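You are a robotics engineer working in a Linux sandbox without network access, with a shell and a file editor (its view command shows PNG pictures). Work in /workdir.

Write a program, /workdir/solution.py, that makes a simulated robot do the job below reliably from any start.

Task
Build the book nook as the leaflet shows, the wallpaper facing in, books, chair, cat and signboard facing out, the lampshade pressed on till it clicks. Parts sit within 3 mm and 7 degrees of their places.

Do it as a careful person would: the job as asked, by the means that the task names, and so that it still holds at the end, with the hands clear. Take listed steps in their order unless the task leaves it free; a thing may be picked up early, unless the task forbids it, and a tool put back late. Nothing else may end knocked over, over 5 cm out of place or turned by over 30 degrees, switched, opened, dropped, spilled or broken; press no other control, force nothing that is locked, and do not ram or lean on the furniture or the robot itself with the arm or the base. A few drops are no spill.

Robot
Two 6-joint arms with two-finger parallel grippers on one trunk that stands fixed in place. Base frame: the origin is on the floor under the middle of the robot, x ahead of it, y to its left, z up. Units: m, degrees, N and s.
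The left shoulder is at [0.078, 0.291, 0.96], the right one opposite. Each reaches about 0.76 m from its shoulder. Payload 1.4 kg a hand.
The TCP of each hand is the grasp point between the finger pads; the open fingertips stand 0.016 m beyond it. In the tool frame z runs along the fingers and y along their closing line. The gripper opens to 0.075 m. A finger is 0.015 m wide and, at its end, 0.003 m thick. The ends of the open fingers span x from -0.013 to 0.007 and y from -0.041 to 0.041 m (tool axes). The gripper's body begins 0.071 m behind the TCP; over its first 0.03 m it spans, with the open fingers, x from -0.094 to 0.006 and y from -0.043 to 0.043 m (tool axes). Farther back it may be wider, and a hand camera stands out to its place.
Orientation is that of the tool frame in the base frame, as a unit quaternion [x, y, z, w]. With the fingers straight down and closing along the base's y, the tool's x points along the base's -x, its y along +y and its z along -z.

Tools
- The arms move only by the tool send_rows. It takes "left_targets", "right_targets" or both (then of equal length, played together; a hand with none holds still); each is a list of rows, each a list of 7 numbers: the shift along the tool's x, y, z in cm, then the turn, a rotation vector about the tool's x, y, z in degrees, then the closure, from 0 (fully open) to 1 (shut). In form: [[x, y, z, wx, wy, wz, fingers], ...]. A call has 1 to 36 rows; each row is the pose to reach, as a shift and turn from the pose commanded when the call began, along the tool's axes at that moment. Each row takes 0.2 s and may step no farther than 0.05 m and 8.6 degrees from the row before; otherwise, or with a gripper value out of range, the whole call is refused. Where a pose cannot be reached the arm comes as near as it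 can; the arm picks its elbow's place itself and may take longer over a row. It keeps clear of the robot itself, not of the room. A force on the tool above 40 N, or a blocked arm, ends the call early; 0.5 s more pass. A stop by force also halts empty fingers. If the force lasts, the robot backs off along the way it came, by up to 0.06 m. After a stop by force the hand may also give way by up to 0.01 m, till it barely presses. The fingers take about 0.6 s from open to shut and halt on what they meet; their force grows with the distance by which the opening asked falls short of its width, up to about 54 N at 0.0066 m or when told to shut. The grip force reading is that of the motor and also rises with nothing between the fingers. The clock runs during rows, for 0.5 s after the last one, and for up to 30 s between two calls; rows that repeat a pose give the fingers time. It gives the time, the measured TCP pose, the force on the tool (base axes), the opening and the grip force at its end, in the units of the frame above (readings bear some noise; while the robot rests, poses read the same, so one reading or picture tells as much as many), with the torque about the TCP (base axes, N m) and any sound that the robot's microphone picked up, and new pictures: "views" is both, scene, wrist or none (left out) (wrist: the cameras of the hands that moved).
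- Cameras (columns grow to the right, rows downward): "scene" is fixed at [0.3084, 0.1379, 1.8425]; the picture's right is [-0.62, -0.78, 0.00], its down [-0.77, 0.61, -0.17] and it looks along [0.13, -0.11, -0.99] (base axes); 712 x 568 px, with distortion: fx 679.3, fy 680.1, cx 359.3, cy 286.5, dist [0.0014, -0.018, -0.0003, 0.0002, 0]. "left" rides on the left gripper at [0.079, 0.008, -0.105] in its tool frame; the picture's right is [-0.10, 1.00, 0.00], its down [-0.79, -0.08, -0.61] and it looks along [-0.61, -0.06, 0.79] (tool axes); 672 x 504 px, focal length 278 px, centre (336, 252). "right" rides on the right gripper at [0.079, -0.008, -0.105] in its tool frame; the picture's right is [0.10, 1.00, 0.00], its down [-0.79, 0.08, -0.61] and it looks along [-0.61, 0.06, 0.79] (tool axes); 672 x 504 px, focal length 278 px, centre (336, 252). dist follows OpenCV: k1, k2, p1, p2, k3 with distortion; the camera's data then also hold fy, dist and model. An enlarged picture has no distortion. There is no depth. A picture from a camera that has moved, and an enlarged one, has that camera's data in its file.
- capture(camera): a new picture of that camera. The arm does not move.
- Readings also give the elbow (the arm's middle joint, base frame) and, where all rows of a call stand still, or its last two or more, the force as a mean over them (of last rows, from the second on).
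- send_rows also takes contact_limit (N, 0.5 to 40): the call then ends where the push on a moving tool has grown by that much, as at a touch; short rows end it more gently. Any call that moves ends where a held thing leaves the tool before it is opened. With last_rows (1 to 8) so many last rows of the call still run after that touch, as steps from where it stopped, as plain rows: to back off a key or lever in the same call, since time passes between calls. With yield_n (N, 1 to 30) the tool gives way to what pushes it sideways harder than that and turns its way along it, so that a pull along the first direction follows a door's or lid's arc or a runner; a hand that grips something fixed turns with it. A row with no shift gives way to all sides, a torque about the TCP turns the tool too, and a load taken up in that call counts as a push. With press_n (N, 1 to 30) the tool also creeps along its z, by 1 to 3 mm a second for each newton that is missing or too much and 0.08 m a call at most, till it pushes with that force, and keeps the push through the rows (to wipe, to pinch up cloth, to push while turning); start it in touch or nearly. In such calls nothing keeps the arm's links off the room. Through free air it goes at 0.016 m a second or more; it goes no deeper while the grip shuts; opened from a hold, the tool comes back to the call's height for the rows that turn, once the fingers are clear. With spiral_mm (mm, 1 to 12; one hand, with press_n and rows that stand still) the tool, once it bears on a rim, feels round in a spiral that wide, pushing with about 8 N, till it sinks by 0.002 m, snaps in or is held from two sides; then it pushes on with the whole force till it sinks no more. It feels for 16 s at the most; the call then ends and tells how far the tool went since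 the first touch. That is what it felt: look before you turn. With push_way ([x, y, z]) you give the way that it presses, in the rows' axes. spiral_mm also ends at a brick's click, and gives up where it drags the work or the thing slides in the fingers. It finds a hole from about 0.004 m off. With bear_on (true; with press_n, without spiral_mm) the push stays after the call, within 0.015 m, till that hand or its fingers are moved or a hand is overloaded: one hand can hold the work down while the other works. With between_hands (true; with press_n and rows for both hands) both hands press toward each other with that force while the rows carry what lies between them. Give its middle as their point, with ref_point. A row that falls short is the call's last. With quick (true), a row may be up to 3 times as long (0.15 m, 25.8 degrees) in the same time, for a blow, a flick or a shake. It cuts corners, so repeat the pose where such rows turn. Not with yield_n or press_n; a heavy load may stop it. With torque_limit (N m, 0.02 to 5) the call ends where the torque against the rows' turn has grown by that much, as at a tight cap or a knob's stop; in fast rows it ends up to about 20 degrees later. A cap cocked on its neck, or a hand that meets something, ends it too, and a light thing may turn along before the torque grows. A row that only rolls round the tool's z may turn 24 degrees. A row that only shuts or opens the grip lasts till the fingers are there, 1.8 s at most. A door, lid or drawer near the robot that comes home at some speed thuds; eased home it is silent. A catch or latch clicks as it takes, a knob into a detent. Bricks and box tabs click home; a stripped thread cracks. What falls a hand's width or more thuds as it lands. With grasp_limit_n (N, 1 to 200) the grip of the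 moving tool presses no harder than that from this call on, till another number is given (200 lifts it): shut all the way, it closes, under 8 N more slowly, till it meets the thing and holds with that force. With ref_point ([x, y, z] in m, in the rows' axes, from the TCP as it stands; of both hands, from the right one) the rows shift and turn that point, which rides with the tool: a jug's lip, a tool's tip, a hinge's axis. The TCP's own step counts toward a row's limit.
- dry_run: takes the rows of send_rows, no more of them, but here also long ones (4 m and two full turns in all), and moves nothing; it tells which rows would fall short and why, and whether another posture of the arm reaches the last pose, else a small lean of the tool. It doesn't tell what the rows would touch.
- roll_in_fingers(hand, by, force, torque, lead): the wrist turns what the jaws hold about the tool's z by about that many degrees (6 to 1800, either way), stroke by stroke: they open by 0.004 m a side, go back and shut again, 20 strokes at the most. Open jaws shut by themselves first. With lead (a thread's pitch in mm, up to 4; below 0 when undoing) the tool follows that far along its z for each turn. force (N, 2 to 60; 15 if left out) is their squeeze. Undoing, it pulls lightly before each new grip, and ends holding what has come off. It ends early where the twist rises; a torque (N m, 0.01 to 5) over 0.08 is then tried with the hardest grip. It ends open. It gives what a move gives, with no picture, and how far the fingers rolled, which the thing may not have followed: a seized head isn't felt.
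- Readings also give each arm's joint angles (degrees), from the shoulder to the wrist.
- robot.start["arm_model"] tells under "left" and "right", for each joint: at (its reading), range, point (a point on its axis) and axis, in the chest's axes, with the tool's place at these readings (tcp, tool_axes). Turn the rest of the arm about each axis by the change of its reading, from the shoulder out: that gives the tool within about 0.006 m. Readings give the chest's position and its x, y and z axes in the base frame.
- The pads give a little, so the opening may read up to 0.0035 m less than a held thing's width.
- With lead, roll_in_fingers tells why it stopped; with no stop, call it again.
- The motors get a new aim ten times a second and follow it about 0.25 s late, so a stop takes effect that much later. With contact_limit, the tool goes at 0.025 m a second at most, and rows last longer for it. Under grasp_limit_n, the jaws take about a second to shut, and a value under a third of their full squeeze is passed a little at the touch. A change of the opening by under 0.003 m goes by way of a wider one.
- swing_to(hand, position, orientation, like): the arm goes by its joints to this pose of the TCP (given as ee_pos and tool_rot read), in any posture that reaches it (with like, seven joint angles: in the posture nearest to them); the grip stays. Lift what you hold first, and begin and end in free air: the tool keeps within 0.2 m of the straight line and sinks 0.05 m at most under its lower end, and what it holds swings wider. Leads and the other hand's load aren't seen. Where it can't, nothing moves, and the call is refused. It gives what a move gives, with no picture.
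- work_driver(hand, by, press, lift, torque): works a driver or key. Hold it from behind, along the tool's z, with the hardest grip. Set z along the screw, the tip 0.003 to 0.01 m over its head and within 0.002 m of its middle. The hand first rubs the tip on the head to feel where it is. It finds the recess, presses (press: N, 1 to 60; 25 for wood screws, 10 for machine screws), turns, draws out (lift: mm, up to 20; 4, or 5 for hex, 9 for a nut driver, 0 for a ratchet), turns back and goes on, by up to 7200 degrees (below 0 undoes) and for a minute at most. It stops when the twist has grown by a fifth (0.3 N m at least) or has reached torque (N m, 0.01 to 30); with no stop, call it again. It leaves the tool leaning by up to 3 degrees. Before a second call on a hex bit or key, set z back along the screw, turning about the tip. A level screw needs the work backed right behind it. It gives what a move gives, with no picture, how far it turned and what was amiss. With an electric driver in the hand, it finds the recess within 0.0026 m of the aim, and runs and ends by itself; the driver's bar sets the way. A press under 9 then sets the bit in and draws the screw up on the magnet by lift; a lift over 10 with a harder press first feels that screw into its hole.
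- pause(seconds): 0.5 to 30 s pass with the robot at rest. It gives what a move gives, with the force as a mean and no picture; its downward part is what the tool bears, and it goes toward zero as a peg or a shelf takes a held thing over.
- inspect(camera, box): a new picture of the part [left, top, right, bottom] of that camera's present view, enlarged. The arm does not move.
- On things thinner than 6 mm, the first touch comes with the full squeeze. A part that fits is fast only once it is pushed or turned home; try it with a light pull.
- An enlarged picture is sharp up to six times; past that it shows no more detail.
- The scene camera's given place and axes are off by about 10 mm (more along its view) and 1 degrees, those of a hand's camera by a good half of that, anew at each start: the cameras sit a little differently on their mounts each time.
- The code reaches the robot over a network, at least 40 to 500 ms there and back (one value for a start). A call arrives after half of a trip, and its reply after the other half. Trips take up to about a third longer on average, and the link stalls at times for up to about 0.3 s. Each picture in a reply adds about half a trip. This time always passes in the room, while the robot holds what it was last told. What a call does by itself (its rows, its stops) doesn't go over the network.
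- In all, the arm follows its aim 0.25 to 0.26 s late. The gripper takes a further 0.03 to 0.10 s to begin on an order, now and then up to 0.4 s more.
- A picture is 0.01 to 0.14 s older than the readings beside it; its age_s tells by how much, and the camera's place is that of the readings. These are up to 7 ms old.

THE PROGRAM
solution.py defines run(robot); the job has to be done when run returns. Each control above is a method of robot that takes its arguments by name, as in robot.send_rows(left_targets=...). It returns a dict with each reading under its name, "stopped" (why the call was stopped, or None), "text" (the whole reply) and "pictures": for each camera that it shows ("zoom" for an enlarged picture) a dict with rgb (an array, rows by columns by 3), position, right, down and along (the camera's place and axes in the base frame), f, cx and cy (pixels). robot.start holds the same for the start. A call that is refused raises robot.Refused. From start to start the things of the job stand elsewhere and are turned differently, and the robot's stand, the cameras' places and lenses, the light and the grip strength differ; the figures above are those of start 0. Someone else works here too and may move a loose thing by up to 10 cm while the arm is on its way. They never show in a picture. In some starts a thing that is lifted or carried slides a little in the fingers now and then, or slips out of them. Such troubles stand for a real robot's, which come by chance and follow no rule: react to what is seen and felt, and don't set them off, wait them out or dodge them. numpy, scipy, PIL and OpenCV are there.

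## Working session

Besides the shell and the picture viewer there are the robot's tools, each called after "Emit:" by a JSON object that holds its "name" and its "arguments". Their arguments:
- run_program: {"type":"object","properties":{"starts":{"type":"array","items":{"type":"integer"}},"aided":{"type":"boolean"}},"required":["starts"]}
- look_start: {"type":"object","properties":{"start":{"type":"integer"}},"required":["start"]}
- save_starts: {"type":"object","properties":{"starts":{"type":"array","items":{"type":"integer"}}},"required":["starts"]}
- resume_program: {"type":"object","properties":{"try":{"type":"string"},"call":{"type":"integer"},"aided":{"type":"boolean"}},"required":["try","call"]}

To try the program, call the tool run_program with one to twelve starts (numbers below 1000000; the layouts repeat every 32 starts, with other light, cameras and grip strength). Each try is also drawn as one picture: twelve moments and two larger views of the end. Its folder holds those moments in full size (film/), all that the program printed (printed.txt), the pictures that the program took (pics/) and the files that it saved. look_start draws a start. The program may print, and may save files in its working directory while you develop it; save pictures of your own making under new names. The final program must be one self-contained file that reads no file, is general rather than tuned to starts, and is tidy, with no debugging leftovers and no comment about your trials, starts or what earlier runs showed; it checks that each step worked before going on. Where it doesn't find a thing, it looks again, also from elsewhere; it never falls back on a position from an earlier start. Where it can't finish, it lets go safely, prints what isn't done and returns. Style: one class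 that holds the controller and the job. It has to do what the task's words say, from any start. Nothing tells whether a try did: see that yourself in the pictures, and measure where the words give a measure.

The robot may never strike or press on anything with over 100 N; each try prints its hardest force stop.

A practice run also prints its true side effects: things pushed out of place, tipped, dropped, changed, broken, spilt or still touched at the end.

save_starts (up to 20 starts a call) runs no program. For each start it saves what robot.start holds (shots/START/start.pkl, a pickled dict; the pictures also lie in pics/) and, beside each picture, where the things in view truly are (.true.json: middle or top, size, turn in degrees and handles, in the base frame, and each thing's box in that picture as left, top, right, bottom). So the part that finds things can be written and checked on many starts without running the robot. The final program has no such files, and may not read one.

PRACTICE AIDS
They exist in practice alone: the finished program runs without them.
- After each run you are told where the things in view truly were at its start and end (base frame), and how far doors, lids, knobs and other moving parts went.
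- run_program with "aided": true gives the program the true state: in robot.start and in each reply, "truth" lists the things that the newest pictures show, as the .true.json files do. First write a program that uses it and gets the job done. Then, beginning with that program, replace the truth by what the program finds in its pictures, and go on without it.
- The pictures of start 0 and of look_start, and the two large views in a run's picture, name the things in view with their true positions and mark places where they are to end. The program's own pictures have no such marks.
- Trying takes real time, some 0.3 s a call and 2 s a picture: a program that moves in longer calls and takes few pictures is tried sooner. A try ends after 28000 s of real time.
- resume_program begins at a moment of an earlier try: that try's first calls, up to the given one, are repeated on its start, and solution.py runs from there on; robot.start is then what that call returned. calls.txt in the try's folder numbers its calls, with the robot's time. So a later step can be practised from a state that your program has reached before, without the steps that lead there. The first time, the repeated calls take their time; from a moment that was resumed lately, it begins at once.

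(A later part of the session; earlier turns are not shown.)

```bash
cd /workdir && sed -n 1,420p src/job.py
```

```text
# ---------------------------------------------------------------- the job

SEARCH_ORDER = ["floor", "wall rack", "leaflet", "small rack", "back beam", "front beam", "armchair", "blue shelf",
                "green shelf", "red shelf", "table disc", "lampshade", "teapot", "footstool", "pot plant", "lamp stand",
                "table leg"]
MISTAKEN_TURNS = {"floor": 2, "wall rack": 4, "small rack": 2, "armchair": 4, "teapot": 12}
NEARBY = from_vectors(np.array(list(itertools.product((-4, -2, 0, 2, 4), (-4, -2, 0, 2, 4), (0,)))) * MM)
SLACK, PLAY = 5 * MM, np.array([0.5 * MM, 0.5 * MM, 0.2 * MM, 2.5 * RAD, 0.2 * RAD, 0.5 * RAD])
MOST_STEPS, MOST_TROUBLES, MOST_SLIDES, MOST_RIGHTINGS = 120, 8, 12, 5
FRONTED = ("leaflet", "wall rack", "small rack")
SIDED = ("red shelf", "green shelf", "blue shelf", "armchair", "teapot")


class Trouble(Exception):
    """A step did not go as planned; perhaps a thing has to be searched for anew."""

    def __init__(self, text, lost=None):
        super().__init__(text)
        self.lost = lost


class BookNook:
    def __init__(self, robot):
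        self.robot, self.belief, self.random = robot, Belief(), np.random.default_rng(0)
        self.arms = [Arm(robot.start, side, self.belief) for side in ("left", "right")]
        self.scene = SceneCamera(robot.start, self.belief)
        self.things = {kind.name: Thing(kind, self.belief) for kind in kit()}
        self.floor, self.parts = self.things["floor"], list(self.things.values())[4:]
        self.rack, self.shade, self.mat, self.unsure = self.things["wall rack"], self.things["lampshade"], None, set()
        self.clicked, self.setbacks = False, (Trouble, robot.Refused, ValueError)
        self.site, self.home, self.berth, self.ready, self.leaving = None, None, None, False, False
        self.lost, self.ghosts, self.troubles, self.slides, self.rightings = set(), [], 0, 0, 0

    # ------------------------------------------------------------ driving the arms

    def send(self, arm, aims, closure=None):
        """Plays rows to these poses, which are given as the motors read them."""
        arm.closure = arm.closure if closure is None else closure
        for first in range(0, len(aims), 36):
            rows = [[*(to_vector(inv(arm.aim) @ aim) * ROW).tolist(), arm.closure] for aim in aims[first:first + 36]]
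            reply = self.robot.send_rows(**{arm.side + "_targets": rows})
            arm.note(reply)
            arm.aim, heard = aims[first + len(rows) - 1], reply["text"].partition("heard")[2]
            self.clicked |= arm.load is self.shade and ("snap" in heard or "click" in heard)
            halted = reply["stopped"] or "out of reach" in reply["text"] and "out of reach"
            if halted:
                arm.aim, arm.adrift = arm.forward(arm.angles + arm.lag), True
            if arm.load and arm.gap < max(arm.held_gap - 3 * MM, 1.5 * MM):
                raise Trouble(f"the {arm.load.name} left the hand", arm.load)
            if halted:
                raise Trouble(f"the {arm.side} arm stopped: {halted}")

    def swing(self, arm, aim):
        arm.note(self.robot.swing_to(hand=arm.side, position=aim[:3, 3].tolist(),
                                     orientation=Rotation.from_matrix(aim[:3, :3]).as_quat().tolist()))
        arm.aim, arm.adrift = aim, False

    def play(self, arm, angles, closure=None):
        """Sends rows to these aims of the joints, with more rows where a step is too long."""
        rows, last = [], arm.aim
        for aim in map(arm.forward, np.clip(angles, arm.limits[0] + 0.5 * RAD, arm.limits[1] - 0.5 * RAD)):
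            way = to_vector(inv(last) @ aim)
            count = math.ceil(max(np.linalg.norm(way[:3]) / 0.045, np.linalg.norm(way[3:]) / (8.3 * RAD), 1e-6))
            rows += [blend(last, aim, (k + 1) / count) for k in range(count)]
            last = aim
        self.send(arm, rows, closure)

    def go(self, arm, target, step=0.012):
        """A straight move through free air to a true pose."""
        start, here = arm.angles, arm.pose
        way = to_vector(inv(here) @ target)
        shares = eased(2 + math.ceil(max(np.linalg.norm(way[:3]) / step, np.linalg.norm(way[3:]) / (4 * RAD))))
        angles = arm.motor_angles(np.array([blend(here, target, share) for share in np.r_[0, shares]]))
        self.play(arm, angles + arm.lead(angles[-1], start))
        arm.learn_lag(start)

    def follow(self, arm, states, closure=None):
        """Goes through free air along these states, one in each row."""
        angles = np.r_[[arm.angles], arm.motor_angles(poses_of(states))]
        before = angles[np.maximum(np.arange(len(angles)) - 2, 0)]
        self.play(arm, (angles + arm.lead(angles, before))[1:], closure)
        arm.learn_lag(before[-1])

    def press(self, arm, stations, point, step, yielding=-UP, onward=False):
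        """Goes through true poses, each with the force that a point, given in the tool's frame, is to exert.

        A force that is just a number bears down. The joints' friction is allowed for as if the point were yielding
        in this direction. Onward, the push of the last call goes on unbroken.
        """
        poses, forces = ([one] for one in (arm.pressing if onward else (arm.pose, np.zeros(3))))
        for target, force in stations:
            here, felt, force = poses[-1], forces[-1], force if np.ndim(force) else -force * UP
            turned = np.linalg.norm(to_vector(inv(here) @ target)[3:])
            count = math.ceil(max(math.dist(apply(here, point), apply(target, point)) / step, 0.06 * turned / step,
                                  np.abs((force - felt) / (0.5, 0.5, 3)).max(), 1))
            poses += [blend(here, target, (k + 1) / count) for k in range(count)]
            forces += [felt + (force - felt) * (k + 1) / count for k in range(count)]
        angles, farther = (arm.motor_angles(shift(*yielding * far) @ np.array(poses)) for far in (0, 1.5 * MM))
        rows = np.arange(len(angles))
        ways = angles[np.maximum(rows, 2).clip(0, rows[-1])] - angles[np.maximum(rows - 2, 0)]
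        ways += (farther - angles) * np.any(forces, axis=1)[:, None]
        arm.pressing = poses[-1], forces[-1]
        self.play(arm, (angles + arm.lead(ways, 0) + [arm.bend(q, force, point) for q, force in zip(angles, forces)])[onward:])
        self.belief.fade(arm.side + " slop", np.full(6, 0.7), np.full(6, 0.06 * RAD))

    def relax(self, arm):
        """Takes back all push but a little downward, so that the hand stays where it is when it lets go."""
        aim, slack = arm.solve(arm.aim)[0], arm.angles + arm.lag + arm.bend(arm.angles, -0.8 * UP, TIP)
        self.play(arm, [(aim + slack) / 2, slack])

    def set_gap(self, arm, gap):
        self.send(arm, [arm.aim], float(np.clip(1 - gap / OPEN, 0, 1)))

    # ------------------------------------------------------------ seeing

    def bodies(self, without=()):
        return [thing.body for thing in self.things.values() if thing.known and thing not in without] + [ROBOT_STAND]

    def with_load(self, thing):
        return [thing] + [part for part in self.parts if part.parent is thing]

    def wobbly(self, board):
        """The walls on a board that can lean in their slots: all but those that a beam ties together."""
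        tied = [name for part in self.parts if part.seated for name in part.kind.on]
        return [part for part in self.with_load(board)[1:] if part.name.endswith("wall") and part.name not in tied]

    def free_arms(self):
        return [arm for arm in self.arms if not arm.load]

    def obstacles(self, arm):
        """All that a hand must keep clear of on its way. An arm that holds something fences off its whole side."""
        return self.bodies([arm.load]) + self.ghosts + [other.fence for other in self.arms if other is not arm and other.load]

    def hands(self):
        return [body for arm in self.arms for body in arm.bodies]

    def picture(self, eye, points=None, rim=12):
        """A new view, enlarged to these points."""
        eye.lens.pose, low, high = eye.camera, np.zeros(2), eye.lens.size
        if points is not None:
            pixels = eye.lens.project(points)
            low, high = np.maximum(pixels.min(0) - rim, 0), np.minimum(pixels.max(0) + rim, eye.lens.size)
        half = np.clip(((high - low) / eye.lens.size).max(), 1 / 5, 1) * eye.lens.size / 2
        middle = np.clip((low + high) / 2, half, eye.lens.size - half)
        reply = self.robot.inspect(camera=eye.side, box=[int(v) for v in np.r_[middle - half, middle + half]])
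        picture = reply["pictures"]["zoom"]
        if eye.balance is None:
            eye.balance = mat_balance(picture["rgb"])
        return View(picture, eye.camera, eye.balance)

    def expected(self, eye, thing):
        """Derivative and covariance of a thing's pose as this camera sees it."""
        _, slope = self.belief.linear(lambda: inv(eye.camera) @ thing.pose, eye.eye_keys + thing.keys)
        return slope, self.belief.variance(slope) + np.diag(spread(0.1, 0.1, 0.05, 0.05) ** 2)

    def outline(self, eye, *things):
        """Points that a picture must take in to show these things wherever they may be."""
        points = []
        for thing in things:
            slack = 2.5 * np.sqrt(np.diag(self.expected(eye, thing)[1])[:3].max()) + 2 * MM
            middle = (thing.shape.low + thing.shape.high) / 2
            points.append(apply(thing.pose, thing.shape.corners + slack * np.sign(thing.shape.corners - middle)))
        return np.concatenate(points)

    def fit(self, eye, view, thing, more=np.zeros(6), apart=()):
        """Lays a thing and its load onto a view, within what is known of its place and this much more."""
        view.pose, group = eye.camera, [one for one in self.with_load(thing) if one not in apart]
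        prior = self.expected(eye, thing)[1] + as_root(more) @ as_root(more).T
        bodies = [one.body for one in group]
        fit = Fit(view, bodies, prior, in_line(view.eye, bodies, self.bodies(group) + self.hands()) + [BACKDROP])
        return fit.search(int(np.clip(3 * blur_of(view, bodies, prior), 6, 90)))

    def colour(self, view, thing, motion):
        """How well the colours in a view agree with a thing after this motion; at most 0.6."""
        group = self.with_load(thing)
        colours = Colours(view, in_line(view.eye, [thing.body], self.bodies(group) + self.hands()))
        return min(colours.scores([Body(one.shape, motion @ one.pose) for one in group], count=250)[0][0], 0.6)

    def accept(self, eye, view, thing, fit):
        """Learns from a fit. A hand's camera always sees the held part alike, so its size there counts for little."""
        error = (0.4 if thing.parent is eye else 0.12) * MM
        self.belief.learn(self.expected(eye, thing)[0], *with_model_error(fit, view.eye, thing.body, error))

    def match(self, eye, view, thing, wider, enough, apart=()):
        """Finds a thing in a view and learns from it. If it is not where expected, the wider spreads are tried."""
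        best, used = self.fit(eye, view, thing, apart=apart), np.zeros(6)
        for more in wider:
            if best.support < 0.8:
                fit = self.fit(eye, view, thing, more, apart)
                if fit.support > best.support + 0.08:
                    best, used = fit, more
        plain = best.support >= enough - 0.15 * (thing is self.floor and best.count > 300)
        if best.count < 25 or not plain and best.support + self.colour(view, thing, best.motion) < max(enough, 0.6) + 0.2:
            return False
        thing.loosen(used)
        self.accept(eye, view, thing, best)
        return True

    def see(self, eye, view, thing, *wider, enough=0.6):
        """Finds a thing with all that stands on it; walls that may lean in their slots are found on their own."""
        walls = self.wobbly(thing)
        found = thing is self.floor and walls and self.match(eye, view, thing, wider, enough, walls)
        for wall in walls:
            self.match(eye, view, wall, [PLAY], 0.75)
        return found or self.match(eye, view, thing, wider, enough)

    def bearing(self, eye, thing, at):
        """What the colours in a view tell of a thing's pose: its direction and, roughly, its turn."""
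        sight, size = unit(apply(inv(at), eye.camera[:3, 3])), np.ptp(thing.shape.corners, axis=0).max()
        information = np.zeros((6, 6))
        information[:3, :3] = (np.eye(3) - np.outer(sight, sight)) / (2 * MM + 0.02 * size) ** 2
        information[5, 5] = 1 / (2 * RAD + 5 * MM / size) ** 2
        return information

    def assume(self, eye, thing, at):
        """Takes a thing to stand on the table where this camera seems to show it."""
        thing.put(None, at, spread(100, 0.3, 0.05, 30 if thing.kind.symmetry else 0.05))
        self.belief.learn(self.expected(eye, thing)[0], self.bearing(eye, thing, at), np.zeros(6))

    def recognise(self, eye, view, thing, at, trust=0.0):
        """How well a view shows a thing near this pose, in the best of the turns that look alike, and its pose there.

        Trust favours the given turn. In doubt, the leaflet and the racks face the robot, for whom they were set out.
        """
        count, found = MISTAKEN_TURNS.get(thing.name, 1), []
        for k in range(count):
            self.assume(eye, thing, at @ turn(2, 2 * math.pi * k / count))
            fit = self.fit(eye, view, thing)
            there = fit.motion @ thing.pose
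            place = view.on_level(view.project(there[:3, 3]), at[2, 3])
            merit = (fit.count > 25) * (fit.support + self.colour(view, thing, fit.motion))
            merit += trust * (k == 0) - 0.2 * (thing.name in FRONTED and there[0, 1] < 0.5)
            found.append((merit, upright(*place, yaw_of(there))))
        thing.local = None
        return max(found, key=lambda entry: entry[0])

    def find(self, thing, eye, view):
        """Searches a whole view for a loose thing by its colours, and makes sure of it in enlarged views."""
        thing.local, view.pose = None, eye.camera
        group = [Body(one.shape, np.eye(4) if one is thing else one.relative) for one in self.with_load(thing)]
        colours, tried = Colours(view, self.bodies() + self.hands()), []
        for score, at in colours.search(group, thing.kind.symmetry, self.mat):
            if score > 0.2 and not any(merit > 1.15 for merit, *_ in tried):
                self.assume(eye, thing, at)
                zoom = self.picture(eye, self.outline(eye, *self.with_load(thing)))
                tried.append((*self.recognise(eye, zoom, thing, at), zoom))
        merit, at, zoom = max(tried, key=lambda entry: entry[0], default=(0, None, None))
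        if merit > 0.85:
            self.assume(eye, thing, at)
            self.see(eye, zoom, thing, enough=0.3)
            self.unsure |= {thing.name} & set(SIDED)
        return thing.known

    def survey(self):
        """Finds with the fixed camera all that it shows."""
        view = self.picture(self.scene)
        self.mat = outline_of_mat(view)
        for thing in self.things.values():
            thing.local = None
        for name, (rack, x, y) in RACKED.items():
            self.things[name].put(self.things[rack], shift(x * MM, y * MM), spread(0.4, 0.2, 0.5, 0.3))
        for name in SEARCH_ORDER:
            self.find(self.things[name], self.scene, view)

    def see_fingers(self, arm):
        """Finds where the hand's camera truly sits from the open fingers in its picture."""
        body = arm.bodies[0]
        view = self.picture(arm, apply(body.pose, grid((-10, 10), (-55, 55), (-35, 28), pitch=200)))
        slope = self.belief.linear(lambda: inv(arm.camera) @ arm.pose, arm.eye_keys)[1]
        fit = Fit(view, [body], self.belief.variance(slope) + np.diag(spread(0.3, 0.3, 0.1, 0.1) ** 2)).search(60)
        if fit.support > 0.6:
            weaken = np.linalg.inv(np.eye(6) + fit.evidence @ np.diag(spread(0.5, 0.5, 1.5, 1.5) ** 2))
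            self.belief.learn(slope, weaken @ fit.evidence, weaken @ (fit.evidence + fit.prior) @ fit.vector)
        return fit.support > 0.6

    def viewpoints(self, arm, middle, ground):
        """Poses near a point that the empty hand can take at ease, well above this height."""
        states = np.r_[middle[:2], ground, math.atan2(*(middle - arm.base)[1::-1]), 0] + self.random.uniform(
            (-0.3, -0.28, 0.04, -1.9, -0.3), (0.15, 0.28, 0.2, 1.9, 0.8), (6000, 5))
        poses = poses_of(states)
        _, joints, stretch = arm.solve(poses)
        poses = poses[(joints > 8 * RAD) & (stretch > 15 * MM) & (states[:, 0] > 0.25)][:900]
        return poses[Room(self.obstacles(arm), ground).clearance(poses, self.hand_cloud(arm, OPEN)) > 0.025]

    def shown(self, arm, poses, points, room):
        """For each pose of the hand and each point, whether the hand's camera would show it."""
        cameras = poses @ arm.mount
        x, y, z = np.einsum("nji,nkj->ink", cameras[:, :3, :3], points - cameras[:, None, :3, 3])
        shown = (np.abs(x) < 0.8 * z) & (y < -0.12 * z) & (y > -0.7 * z)
        i, k = np.nonzero(shown)
        shown[i, k] = room.in_sight(cameras[i, :3, 3], points[k])
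        return shown

    def calibrate(self, arm):
        """Learns an arm's errors from views of the floor plate out of very different postures."""
        middle = self.floor.pose[:3, 3]
        poses = self.viewpoints(arm, middle, TABLE_Z + 0.14)
        poses = poses[self.shown(arm, poses, middle[None], Room(self.bodies([self.floor])))[:, 0]]
        distance = np.linalg.norm((poses @ arm.mount)[:, :3, 3] - middle, axis=1)
        poses = poses[distance < np.percentile(distance, 70)]
        q, chosen, fingers, views = arm.solve(poses)[0], [], False, 0
        for _ in range(5):
            apart = np.linalg.norm((q[:, None] - q[chosen]) * (3, 2, 1.5, 1.5, 1.5, 0.7), axis=2).min(1, initial=9)
            chosen.append(int(np.argmax(apart)))
        for k in sorted(chosen, key=lambda k: q[k, 5]):
            self.travel(arm, poses[k], OPEN)
            view = self.picture(arm, self.outline(arm, self.floor) if views else None)
            fingers = fingers or self.see_fingers(arm)
            self.glimpse(arm, view, self.floor)
            views += self.see(arm, view, self.floor)
        return fingers and views >= 3

    def glimpse(self, eye, view, thing):
        """Learns from the colours alone where a view shows a thing, if that is only roughly known."""
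        view.pose = eye.camera
        slope, covariance = self.expected(eye, thing)
        if blur_of(view, [thing.body], covariance) > 12:
            colours = Colours(view, self.hands())
            score, at = colours.align([Body(thing.shape, np.eye(4))], thing.pose, 2 * covariance, 1600, 9)
            information = self.bearing(eye, thing, at) + np.diag(spread(10, 10, 3, 3) ** -2.0)
            if score > 0.3:
                self.belief.learn(slope, information, information @ to_vector(inv(thing.pose) @ at))

    def face(self, part):
        """Takes a free hand to where its camera sees a part well from before or behind, and tells which."""
        low, high = part.shape.low, part.shape.high
        middle, room = apply(part.pose, (0, 0, high[2] / 2)), Room(self.bodies([part]))
        faces, options = apply(part.pose, [(0, low[1], high[2] / 2), (0, high[1], high[2] / 2)]), []
        for arm in self.free_arms():
            poses = self.viewpoints(arm, middle, TABLE_Z + 0.03)
            sight = (poses @ arm.mount)[:, :3, 3] - middle
            facing = unit(sight) @ part.pose[:3, 1]
            shown = self.shown(arm, poses, faces, room)[np.arange(len(poses)), np.int32(facing > 0)]
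            merit = shown * np.minimum(np.abs(facing), 0.6) / np.maximum(np.linalg.norm(sight, axis=1), 0.17)
            options += [(merit[k], arm, poses[k]) for k in np.argsort(-merit)[:3] if merit[k]]
        for _, arm, target in sorted(options, key=lambda option: -option[0]):
            if self.way(arm, state_of(target, arm), OPEN) is not None:
                self.travel(arm, target, OPEN)
                return arm
        return None

    def examine(self, part):
        """Tells from close by which way a part faces."""
        arm = self.face(part)
        if not arm:
            raise Trouble(f"the {part.name} cannot be seen from close by", part)
        view = self.picture(arm, self.outline(arm, part), 25)
        merit, at = self.recognise(arm, view, part, part.pose, 0.06)
        self.assume(arm, part, at)
        if merit < 0.75:
            raise Trouble(f"the {part.name} is not where it was", part)
        self.see(arm, view, part, enough=0.3)
        if part.name.endswith("shelf") and not books_in_front(view, part.pose):
            self.assume(arm, part, part.pose @ turn(2, math.pi))
            self.see(arm, view, part, enough=0.3)
        self.unsure.discard(part.name)

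    def review(self):
        """Makes sure with the fixed camera that the loose things stand where they are believed to, or finds them anew."""
        self.park(*self.arms)
        view = self.picture(self.scene)
        loose = [thing for thing in self.things.values() if not thing.parent and not thing.seated]
        for thing in [thing for thing in loose if thing.known]:
            group = self.with_load(thing)
            score, seen = Colours(view, self.bodies(group) + self.hands()).scores([one.body for one in group], NEARBY)
            if thing in self.lost or seen.mean() > 0.5 and score.max() < 0.22:
                self.ghosts += [one.body for one in group]
                thing.local = None
        self.lost = set()
        missing = [thing for thing in map(self.things.get, SEARCH_ORDER) if thing.local is None]
        self.explore([thing for thing in missing if not self.find(thing, self.scene, view)], view)
        self.ghosts = [body for body in self.ghosts if not self.things[body.name].known]

    def explore(self, missing, view):
        """Searches with the hands' cameras, first where the fixed camera does not see."""
        if not missing:
            return
        spots = np.stack(np.meshgrid(np.arange(0.25, 0.8, 0.04), np.arange(-0.6, 0.75, 0.04), TABLE_Z + 0.01), -1).reshape(-1, 3)
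        room = Room(self.bodies())
        spots = spots[(inside(self.mat, spots) > -0.03) & room.in_sight(spots + UP, spots)]
        seen = view.inside(view.project(spots), 10) & (cast(view.eye, unit(spots - view.eye), self.bodies() + self.hands())[0] == np.inf)
        wanted = np.where(seen, 0.05, 1.0)
        options = [(arm, self.viewpoints(arm, arm.base + (0.45, 0, 0), TABLE_Z + 0.12)[:150]) for arm in self.free_arms()]
        shown = [self.shown(arm, poses, spots, room) & (np.linalg.norm(spots - poses[:, None, :3, 3], axis=2) < 0.38)
                 for arm, poses in options]
        for _ in range(8):
            side = int(np.argmax([(some @ wanted).max() for some in shown]))
            (arm, poses), k = options[side], np.argmax(shown[side] @ wanted)
            wanted[shown[side][k]] *= 0.02
            self.travel(arm, poses[k], OPEN)
            view = self.picture(arm)
            missing = [thing for thing in missing if not self.find(thing, arm, view)]
            if not missing:
                return

    def get_to_know(self):
        """Finds all things, and the errors of the arms and cameras."""
        for arm in self.arms:
            self.swing(arm, tool_pose(arm.base + (0.22, arm.base[1] / 3, 0.06), arm.base[1], 0.1))
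            self.follow(arm, paced(np.array([state_of(arm.pose, arm), arm.rest]), Room([]), finger_cloud(OPEN)), closure=0.0)
        for _ in range(3):
            self.survey()
            if self.floor.known:
                before = inv(self.scene.camera) @ self.floor.pose
                learnt = all([self.calibrate(arm) for arm in self.arms])
                self.park(*self.arms)
                view = self.picture(self.scene, self.outline(self.scene, self.floor))
                fit = self.fit(self.scene, view, self.floor, spread(3, 0, 0, 1))
                after = fit.motion @ self.floor.pose
                moved = view.project(apply(after, self.floor.shape.corners)) - view.project(
                    apply(self.scene.camera @ before, self.floor.shape.corners))
                if learnt and fit.support > 0.6 and np.abs(moved).max() < 5:
                    self.mat = outline_of_mat(self.picture(self.scene))
                    return self.review()
            for eye in self.arms + [self.scene]:
                eye.forget()
        raise Trouble("the floor plate cannot be seen well enough")
```

```bash
cd /workdir && sed -n 420,800p src/job.py
```

```text
    # ------------------------------------------------------------ planning

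    def seat(self, part):
        """Where a part belongs: its place on the floor plate, shifted with the parts that carry it."""
        under = [self.things[name] for name in part.kind.on]
        shifts = [apply(one.relative @ inv(one.kind.seat), (*one.kind.seat[:2, 3], part.kind.seat[2, 3])) - one.kind.seat[:3, 3]
                  for one in under if one.seated]
        return self.floor.pose @ shift(*np.mean(shifts or [np.zeros(3)], 0)[:2]) @ part.kind.seat

    def nook(self, part, site):
        """The nook as it will stand at this site when a part's turn comes."""
        return [Body(self.floor.shape, site)] + [Body(one.shape, site @ (one.relative if one.seated else one.kind.seat))
                                                 for one in self.parts[:self.parts.index(part)]]

    def outlook(self, part, site):
        """All that will stand about when a part's turn comes."""
        return self.nook(part, site) + self.bodies([self.floor] + self.parts[:self.parts.index(part) + 1])

    def hold_costs(self, part, at, others, taking=True, reach=True):
        """For each arm and each hold, how hard it is to take the part at this pose or to put it there."""
        kind, tools = part.kind, at @ part.kind.holds
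        costs = np.where(kind.square | taking, kind.costs / 2 + (kind.skews + part.mishaps) * taking, np.inf)
        if reach:
            costs += [reach_costs(arm, at, kind.holds, LIFT if taking else kind.way_in) for arm in self.arms]
        some = np.isfinite(costs).any(0)
        gaps = np.minimum(kind.spans[some] + 2 * (SLACK if taking else SLACK - MM), OPEN)
        costs[:, some] += room_costs(self.arms[0], tools[some], gaps, others, Body(part.shape, at))[0]
        return costs

    def take_cost(self, part):
        return self.hold_costs(part, part.pose, self.bodies([part])).min()

    def transfer(self, part, at, skewed=False, along=()):
        """The cost, the arm and the hold of the best way to take a part, and some things along with it, to this pose."""
        kind = part.kind
        costs = self.hold_costs(part, part.pose, self.bodies([part])) + np.where(kind.square | skewed, 0, np.inf)
        costs += kind.by_family(self.hold_costs(part, at, self.bodies([part, *along]), False))[:, kind.families]
        side, k = np.unravel_index(np.argmin(costs), costs.shape)
        return costs[side, k], self.arms[side], k

    def reach_table(self, kind, places, some, path=LIFT):
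        """For each arm, each of these places of a part and some of its holds, the cost of reaching it."""
        costs = np.full((2, len(places), len(kind.holds)), np.inf, np.float32)
        for first in range(0, len(places), 100):
            batch = slice(first, first + 100)
            costs[:, batch, some] = [reach_costs(arm, places[batch, None], kind.holds[some], path) for arm in self.arms]
        return costs

    def slide_costs(self, handle, goals, others):
        """For each arm, goal and hold, how hard it is to slide a thing there. A skewed hold squares it as the fingers shut."""
        kind = handle.kind
        there = kind.by_family(self.reach_table(kind, goals, kind.square))[..., kind.families]
        return self.hold_costs(handle, handle.pose, others)[:, None] + there

    def lane(self, board, goal):
        """The floor plate or a rack at some places on its way to this pose."""
        return [Body(board.shape, blend(board.pose, goal, share)) for share in np.linspace(0, 1, 6)]

    def in_lane(self, site):
        """The things that are in the way if the floor plate is slid to this site."""
        outlines = [footprint(body) for body in self.lane(self.floor, site)]
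        return [thing for thing in self.things.values() if thing is not self.floor and not thing.parent
                for outline in [footprint(thing.body)] if math.dist(outline.mean(0), site[:2, 3]) < 0.45
                and any(distance_between(outline, one) < margin * MM for one, margin in zip(outlines[1:], (5, 7, 7, 7, 14)))]

    def berths(self, homeward, others):
        """The wall rack's pose and those to which it can be slid among these bodies, or back to its place; and the costs."""
        rack, handle, steps = self.rack, self.things["clock wall"], range(-36, 37, 12)
        if homeward:
            berths = around(self.home, steps, steps, range(-24, 25, 8))
            berths = berths[np.linalg.norm(berths[:, :2, 3] - self.home[:2, 3], axis=1) < 39 * MM]
        else:
            berths = around(rack.pose, range(-120, 61, 20), range(-90, 240, 30), range(-105, 106, 15))
        room = Room([body for body in others if body.name not in [one.name for one in self.with_load(rack)]])
        least = min(4 * MM, room.clearance(rack.pose[None], rack.kind.cloud)[0])
        on_mat = inside(self.mat, corners_at(berths, rack.shape)).min(1) > -10 * MM
        ways = np.array([to_vector(inv(rack.pose) @ berth) for berth in berths[on_mat]]).reshape(-1, 6)
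        ways = ways[drag_costs(ways) < np.inf]
        for share in np.linspace(1, 0, 8, endpoint=False):
            ways = ways[room.clearance(rack.pose @ from_vectors(share * ways), rack.kind.cloud) >= least]
        ways = np.r_[np.zeros((1, 6)), ways]
        berths = rack.pose @ from_vectors(ways)
        grasps = self.slide_costs(handle, berths @ handle.relative, [body for body in others if body.name != handle.name]).min((0, 2))
        costs = DETOUR + grasps + drag_costs(ways) + np.linalg.norm(ways * (10, 10, 0, 0, 0, 1.5), axis=1)
        costs[0] = 5 * DETOUR if homeward and is_off(rack.pose, self.home, 44, 26) else 0
        return berths[costs < np.inf], costs[costs < np.inf]

    def wall_costs(self, wall, berths, puts):
        """For each site and each berth of the rack, how hard it is to reach a wall with a hold that will do for its seat."""
        kind = wall.kind
        takes = kind.by_family(self.reach_table(kind, berths @ wall.relative, slice(None)) + kind.costs / 2 + kind.skews)
        return np.minimum([(takes + put[:, None]).min((0, 2)) for put in puts.swapaxes(0, 1)], 10 * DETOUR)

    def handles(self):
        """What the floor plate can be slid by: its bare pegs, or else the low parts that sit on it without turning."""
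        load = self.with_load(self.floor)
        return [part for part in load if part.name in ("armchair", "railing") and part.seated] if load[1:] else load

    def haul(self, board, handles, goal):
        """The cost, the arm and the hold of the best way to slide a board to this pose, and the handle."""
        return min([(*self.transfer(handle, goal @ inv(board.pose) @ handle.pose, True, self.with_load(board)), handle)
                    for handle in handles], key=lambda option: option[0])

    def seat_costs(self, part, sites, urgent):
        """For each arm, site and family of holds, how hard it is to mount a part. For a plate the nook may yet be moved."""
        kind, here = part.kind, self.floor.pose
        reach = 2 * self.reach_table(kind, sites @ kind.seat, kind.coarse, kind.way_in)
        reach = np.minimum(reach, 3 * DETOUR if part.name in RACKED and not urgent else np.inf)
        return kind.by_family(reach + self.hold_costs(part, here @ kind.seat, self.nook(part, here), False, False)[:, None])

    def choose_site(self):
        """Where to build on, so that each part can be taken to its seat with reach to spare and few things have to be moved."""
        here, todo = self.floor.pose, [part for part in self.parts if not part.seated]
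        sites = around(upright(0, 0, here[2, 3], yaw_of(here)), range(370, 520, 20), range(-80, 190, 25),
                       (0, -12, 12, -28, 28, -45, 45, -65, 65, -90, 90))
        sites = np.r_[[here], sites[inside(self.mat, corners_at(sites, self.floor.shape)).min(1) > -3 * MM]]
        slides = np.min([self.slide_costs(handle, sites @ inv(here) @ handle.pose, self.bodies([handle])).min((0, 2))
                         for handle in self.handles()], 0)
        totals = 5 + slides + [np.linalg.norm(to_vector(inv(here) @ site) * (10, 10, 0, 0, 0, 2)) for site in sites]
        totals[0], puts = 0, {part: self.seat_costs(part, shift(10 * MM) @ sites, part is todo[0]) for part in todo}
        small, walls = (self.with_load(self.things[rack])[1:] for rack in ("small rack", "wall rack"))
        movable, batches = self.with_load(self.floor) + self.with_load(self.rack), [some for some in (walls[:-1], walls[-1:]) if some]

        def cost(part, takes, some=slice(None)):
            takes = np.minimum(part.kind.by_family(takes), np.inf if part.name in RACKED else DETOUR)
            return np.minimum((takes[:, None] + puts[part][:, some]).min((0, 2)), 10 * DETOUR)

        def among_all(part, site):
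            """What a plate costs to take from the small rack, with the nook standing at this site."""
            gone = self.in_lane(site) + movable + self.parts[:self.parts.index(part) + 1]
            return self.hold_costs(part, part.pose, self.nook(part, site) + self.bodies(gone))

        rough = {part: cost(part, self.hold_costs(part, part.pose, self.bodies([part] + movable))) for part in todo if part not in walls}
        for batch in batches:
            berths, costs = self.berths(walls[-1] in batch, self.bodies([self.floor] + self.parts[:self.parts.index(walls[0])]))
            rough[batch[0]] = (costs + sum(self.wall_costs(wall, berths, puts[wall]) for wall in batch)).min(1)
        return sites[cheapest(
            totals + sum(rough.values()),
            lambda k: sum(0.7 * DETOUR if thing in self.parts else np.inf for thing in self.in_lane(sites[k]) if k),
            lambda k: sum(cost(part, among_all(part, sites[k]), [k])[0] - rough[part][k] for part in small),
            lambda k: k and max(self.haul(self.floor, self.handles(), sites[k])[0] - slides[k] - DETOUR, 0) if self.ready else 0,
            lambda k: sum(max(self.choose_berth(wall, sites[k], 2, wall is todo[0])[0] - rough[wall][k], 0) for wall, *_ in batches))]

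    def choose_berth(self, first, site, tries=8, urgent=False):
        """The cost and the pose to slide the wall rack to, so that this part can be had, and the walls that come next."""
        *walls, clock = self.with_load(self.rack)[1:]
        walls, inverse = [clock] if first is clock else walls, inv(self.rack.pose)
        berths, costs = self.berths(first is clock, self.outlook(first, site) + [first.body] if first in walls else self.bodies())
        puts = {wall: self.seat_costs(wall, site[None], urgent and wall is first) for wall in walls}

        def exact(part, k):
            motions = {one.name: berths[k] @ inverse for one in self.with_load(self.rack)}
            *others, body = [Body(body.shape, motions.get(body.name, np.eye(4)) @ body.pose)
                             for body in (self.outlook(part, site) if part in walls else self.bodies([part])) + [part.body]]
            takes = self.hold_costs(part, body.pose, others) + np.where(part.kind.square | bool(k or part is not clock), 0, np.inf)
            return min((part.kind.by_family(takes)[:, None] + puts.get(part, 0)).min(), 10 * DETOUR if part is first else 5 * DETOUR)

        rough = costs + (first in walls) * sum(self.wall_costs(wall, berths, puts[wall])[0] for wall in walls)
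        order, tried = list(np.argsort(rough)), []
        while order and len(tried) < tries:
            k = order[0]
            tried.append((costs[k] + sum(exact(part, k) for part in (walls if first in walls else [first])), berths[k]))
            order = [i for i in order[1:] if rough[i] < min(cost for cost, _ in tried)
                     and (not i * k or is_off(berths[i], berths[k], 45, 25))]
        return min(tried, key=lambda entry: entry[0])

    def spots(self, part):
        """Free places on the table for a part, with a cost for those that are far, tight or before a far part."""
        kind, yaws = part.kind, np.arange(0, 360 / part.kind.symmetry, 30) if part.kind.symmetry else [0]
        spots = np.array([upright(x, y, TABLE_Z - kind.shape.low[2], yaw * RAD) for x in np.arange(0.28, 0.64, 0.03)
                          for y in np.arange(-0.5, 0.72, 0.03) for yaw in yaws])
        spots = spots[inside(self.mat, corners_at(spots, kind.shape)).min(1) > 12 * MM]
        kept_free = [body for board, goal in ((self.floor, self.site), (self.rack, self.home), (self.rack, self.berth))
                     if board.known for body in self.lane(board, goal)]
        free = Room(self.bodies([part]) + kept_free).clearance(spots, kind.cloud * (1, 1, 0))
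        spots, free = spots[free > 17 * MM], free[free > 17 * MM]
        costs = 2 * np.linalg.norm(spots[:, :3, 3] - part.pose[:3, 3], axis=1) + 40 * (MARGINS[-1] - free)
        for one, arm in itertools.product(self.parts, self.arms):
            if one is not part and not one.parent and one.known and 0.56 < math.dist(one.pose[:2, 3], arm.base[:2]) < 0.72:
                out = unit(one.pose[:2, 3] - arm.base[:2])
                along, across = ((one.pose[:2, 3] - spots[:, :2, 3]) @ np.c_[out, out[::-1] * (1, -1)]).T
                costs += 3 * ((along > 0) & (along < 0.19) & (np.abs(across) < 0.06 + kind.shape.high[0]))
        return spots, costs

    def choose_spot(self, part):
        """The cost and the pose of a spot to which a part can be taken now, and from there to its seat later."""
        kind, (spots, extra) = part.kind, self.spots(part)
        now, later = self.bodies([part]), self.outlook(part, self.site)
        takes = kind.by_family(self.hold_costs(part, part.pose, now))
        puts = kind.by_family(self.hold_costs(part, self.site @ kind.seat, later, False))

        def total(first, second):
            return (takes[:, None] + first).min((0, 2)) + (puts[:, None] + second).min((0, 2))

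        table = kind.by_family(self.reach_table(kind, spots, kind.coarse))
        rough, best = total(table, table) + extra, (np.inf, None)
        for k in np.argsort(rough)[:40]:
            if rough[k] + 1 < best[0]:
                first, second = (kind.by_family(self.hold_costs(part, spots[k], others, False))[:, None] for others in (now, later))
                best = min(best, (total(first, second)[0] + extra[k], spots[k]), key=lambda entry: entry[0])
        return best

    def easiest(self, arm, places, extra=0.0):
        """The number of the place at which the held part, as it lies in the hand, is easiest to put."""
        tools = places @ inv(arm.load.relative)
        costs = reach_costs(arm, places, inv(arm.load.relative)) + extra
        some = np.argsort(costs)[:60]
        gaps = np.full(len(some), round(arm.gap + 2 * SLACK - MM, 3))
        return some[np.argmin(costs[some] + np.minimum(room_costs(arm, tools[some], gaps, self.bodies([arm.load]))[0], 20))]

    # ------------------------------------------------------------ moving

    def hand_cloud(self, arm, gap):
        cloud = [finger_cloud(round(gap, 3)), palm_cloud(round(gap, 3))]
        if arm.load:
            cloud.append(apply(arm.load.relative, arm.load.kind.cloud))
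        return np.concatenate(cloud)

    def push(self, arm, thing, stations, point=(0, 0, 0), step=0.003, **manner):
        """Takes a held thing through poses, each with a force at a point of the thing."""
        stations = [(at @ inv(thing.relative), force) for at, force in stations]
        self.press(arm, stations, apply(thing.relative, point), step, **manner)

    def travel(self, arm, target, gap=None):
        """Takes the hand and its load to a pose in free air; the other arm makes room, unless it holds something."""
        self.park(*[other for other in self.free_arms() if other is not arm])
        self.move(arm, state_of(target, arm), gap)

    def way(self, arm, goal, gap):
        cloud = self.hand_cloud(arm, max(gap or 0, arm.gap))
        return find_way(arm, Room(self.obstacles(arm), TABLE_Z), cloud, state_of(arm.pose, arm), goal)

    def move(self, arm, goal, gap=None):
        if arm.adrift:
            self.swing(arm, arm.forward(arm.angles + arm.lag))
        way = self.way(arm, goal, gap)
        if way is None:
            raise Trouble(f"there is no free way for the {arm.side} hand")
        self.follow(arm, way, None if gap is None else 1 - gap / OPEN)

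    def park(self, *arms):
        for arm in arms:
            if not arm.parked:
                self.move(arm, arm.rest)

    # ------------------------------------------------------------ handling

    def glance(self, arm, thing, *wider):
        """Finds a thing anew from close by, and first the rack or floor plate on which it stands."""
        view = self.picture(arm, self.outline(arm, thing), 90 if thing.parent else 40)
        if thing.parent:
            self.see(arm, view, thing.parent, *wider)
        return self.see(arm, view, thing, *([PLAY] if thing.parent else wider))

    def sight(self, arm, thing):
        if not self.glance(arm, thing, spread(5, 0, 0, 4 * bool((thing.parent or thing).kind.symmetry))):
            raise Trouble(f"the {thing.name} is not where it was", thing.parent or thing)

    def see_held(self, arm, view, part):
        """Finds a part in the fingers, where it may have slid. Of a wall, which shows edge-on, only the give can be told."""
        turning = bool(part.kind.symmetry)
        if part.name.endswith("wall"):
            part.loosen(part.in_grip(0.05, 0.15, 0.05, 0.25, 0.08, 0.25))
            return self.see(arm, view, part, part.in_grip(0.1, 0.6, 0.1, 1.2, 0.1, 1.2))
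        part.loosen(spread(0.1, 0.1, 0.2, 0.1 * turning))
        sliding = part.in_grip(0.8, 0.4, 0.8, 2, 6, 2)
        return self.see(arm, view, part, np.c_[sliding, spread(0, 2.5, 0, 0), spread(0, 0, 0, 3 * turning)])

    def look(self, arm, part):
        """Finds the part in the hand, the board under it and what it is to stand on, all in one view."""
        view = self.picture(arm, self.outline(arm, part), 90)
        board = self.things[RACKED[part.name][0]] if self.leaving else self.floor
        if not self.see(arm, view, board, spread(4, 0, 0, 2), spread(20, 0, 0, 6)):
            raise Trouble(f"the {board.name} is not where it was", board)
        for name in part.kind.on:
            if not name.endswith("wall"):
                self.see(arm, view, self.things[name], PLAY)
        return self.see_held(arm, view, part)

    def watch(self, part):
        """Has the other hand find out from before or behind how a part lies in the fingers."""
        other = self.face(part)
        if other:
            view = self.picture(other, self.outline(other, part, self.floor), 25)
            self.see(other, view, self.floor, spread(4, 0, 0, 2))
            part.loosen(part.in_grip(1.5, 0.2, 1.5, 0.3, 2, 0.3))
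            self.see(other, view, part, part.in_grip(6, 0.5, 6, 1, 12, 1), enough=0.5)
            self.park(other)

    def rise(self, tool, thing):
        """How far the hand must go up from a pose in which it holds a thing for the fingers to clear it."""
        return max(apply(thing.pose, thing.shape.corners)[:, 2].max() - apply(tool, FINGER_END)[:, 2].min(), 0) + 13 * MM

    def take(self, arm, thing, k):
        """Grips a thing with one of its holds."""
        kind, grip, hold, side = thing.kind, thing.kind.grips[k], thing.kind.holds[k], self.arms.index(arm)
        planned, narrow = thing.pose @ hold, min(kind.spans[k] + 2 * SLACK, OPEN)
        free = room_costs(arm, planned[None], np.array([narrow]), self.bodies([thing]))[1][0]
        thing.mishaps[side, k] += 1
        self.travel(arm, shift(z=self.rise(planned, thing)) @ planned, min(narrow + np.clip(free - 4 * MM, 0, 8 * MM), OPEN))
        self.sight(arm, thing)
        if math.dist(planned[:3, 3], (thing.pose @ hold)[:3, 3]) > 8 * MM:
            raise Trouble(f"the {thing.name} has moved")
        self.go(arm, thing.pose @ hold)
        self.glance(arm, thing)
        if math.dist(arm.pose[:3, 3], (thing.pose @ hold)[:3, 3]) > 2 * MM:
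            self.go(arm, thing.pose @ hold)
        if thing is self.floor:
            self.press(arm, [(thing.pose @ hold, 2)], TIP, 0.003)
        self.set_gap(arm, 0)
        if not max(grip.width - 5 * MM, 1.5 * MM) < arm.gap < max(grip.width, kind.spans[k]) + 4 * MM:
            self.set_gap(arm, narrow)
            self.go(arm, shift(z=self.rise(arm.pose, thing)) @ arm.pose)
            raise Trouble(f"the fingers missed the {thing.name}")
        arm.load, arm.held_gap, thing.seated = thing, min(arm.gap, grip.width), False
        thing.hand_over(arm)
        self.square_up(arm, thing, grip)

    def square_up(self, arm, thing, grip):
        """Allows for the fingers having centred and turned a thing. A skewed hand may have turned it only partly."""
        axis = np.cross(thing.relative[:3, :3] @ turn(2, grip.heading * RAD)[:3, 1], (0, 1, 0))
        point, before = apply(thing.relative, grip.point), thing.local
        thing.loosen(thing.in_grip(0.4 + abs(grip.skew) / 12, 0.8, 0.4, 0.9, 0.5 if thing.name in RACKED else 1.1,
                                   0.9 + abs(grip.skew) / 17))
        options = [shift(point[0], 0, point[2]) @ from_vector(np.r_[0, 0, 0, share * math.asin(np.linalg.norm(axis)) * unit(axis)])
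                   @ shift(*-point) @ before for share in np.linspace(1, 0, 1 + abs(grip.skew) // 6)]
        view, supports = self.picture(arm, self.outline(arm, thing), 60) if grip.skew else None, []
        for thing.local in options:
            supports.append(view and self.fit(arm, view, thing).support)
        thing.local = options[np.argmax(supports)]

    def lift(self, arm, part):
        self.go(arm, shift(z=24 * MM) @ arm.pose)
        self.see_held(arm, self.picture(arm, self.outline(arm, part), 20), part)

    def let_go(self, arm, parent):
        """Opens the hand without a jolt and takes it up and clear."""
        thing, arm.load = arm.load, None
        thing.hand_over(parent)
        self.set_gap(arm, arm.gap + 2 * SLACK)
        self.go(arm, shift(z=self.rise(arm.pose, thing)) @ arm.pose)

    def set_down(self, arm, spots, costs):
        """Stands the held part on the table, at the best of these spots."""
        part = arm.load
        spots = (spots[:, None] @ part.kind.turns).reshape(-1, 4, 4)
        spot = spots[self.easiest(arm, spots, np.repeat(costs, len(part.kind.turns)))]
        self.travel(arm, shift(z=20 * MM) @ spot @ inv(part.relative))
        self.see_held(arm, self.picture(arm, self.outline(arm, part), 20), part)
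        self.push(arm, part, [(spot, 0), (spot, 1.5)], step=0.005)
        self.relax(arm)
        self.let_go(arm, None)
        part.settle()
        self.sight(arm, part)

    def hindrance(self, part):
        """A loose part that had better be moved before this one is taken, if there is one."""
        near = [one for one in self.parts if one is not part and not one.parent
                and math.dist(one.pose[:3, 3], part.pose[:3, 3]) < 0.25]
        fixed = self.bodies([part] + near)
        costs = self.hold_costs(part, part.pose, fixed)
        some = np.isfinite(costs)
        extras = np.array([self.hold_costs(part, part.pose, fixed + [one.body])[some] - costs[some] for one in near])
        if extras.size:
            extras = extras[:, np.argmin(costs[some] + np.minimum(extras, 4).sum(0))]
            options = [(self.take_cost(one), k) for k, one in enumerate(near) if extras[k] > 4]
            return near[min(options)[1]] if options else None

    def bring_out(self, part, waiting=()):
        """Takes a part to a handy spot; or first one of the parts that hinder that."""
        other = self.take_cost(part) > DETOUR and self.hindrance(part)
        if other and other not in waiting:
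            return self.bring_out(other, [*waiting, part])
        self.stow(part, self.choose_spot(part)[1])

    def stow(self, part, spot):
        if spot is None:
            raise Trouble(f"the {part.name} is out of reach")
        _, arm, k = self.transfer(part, spot, skewed=True)
        self.take(arm, part, k)
```

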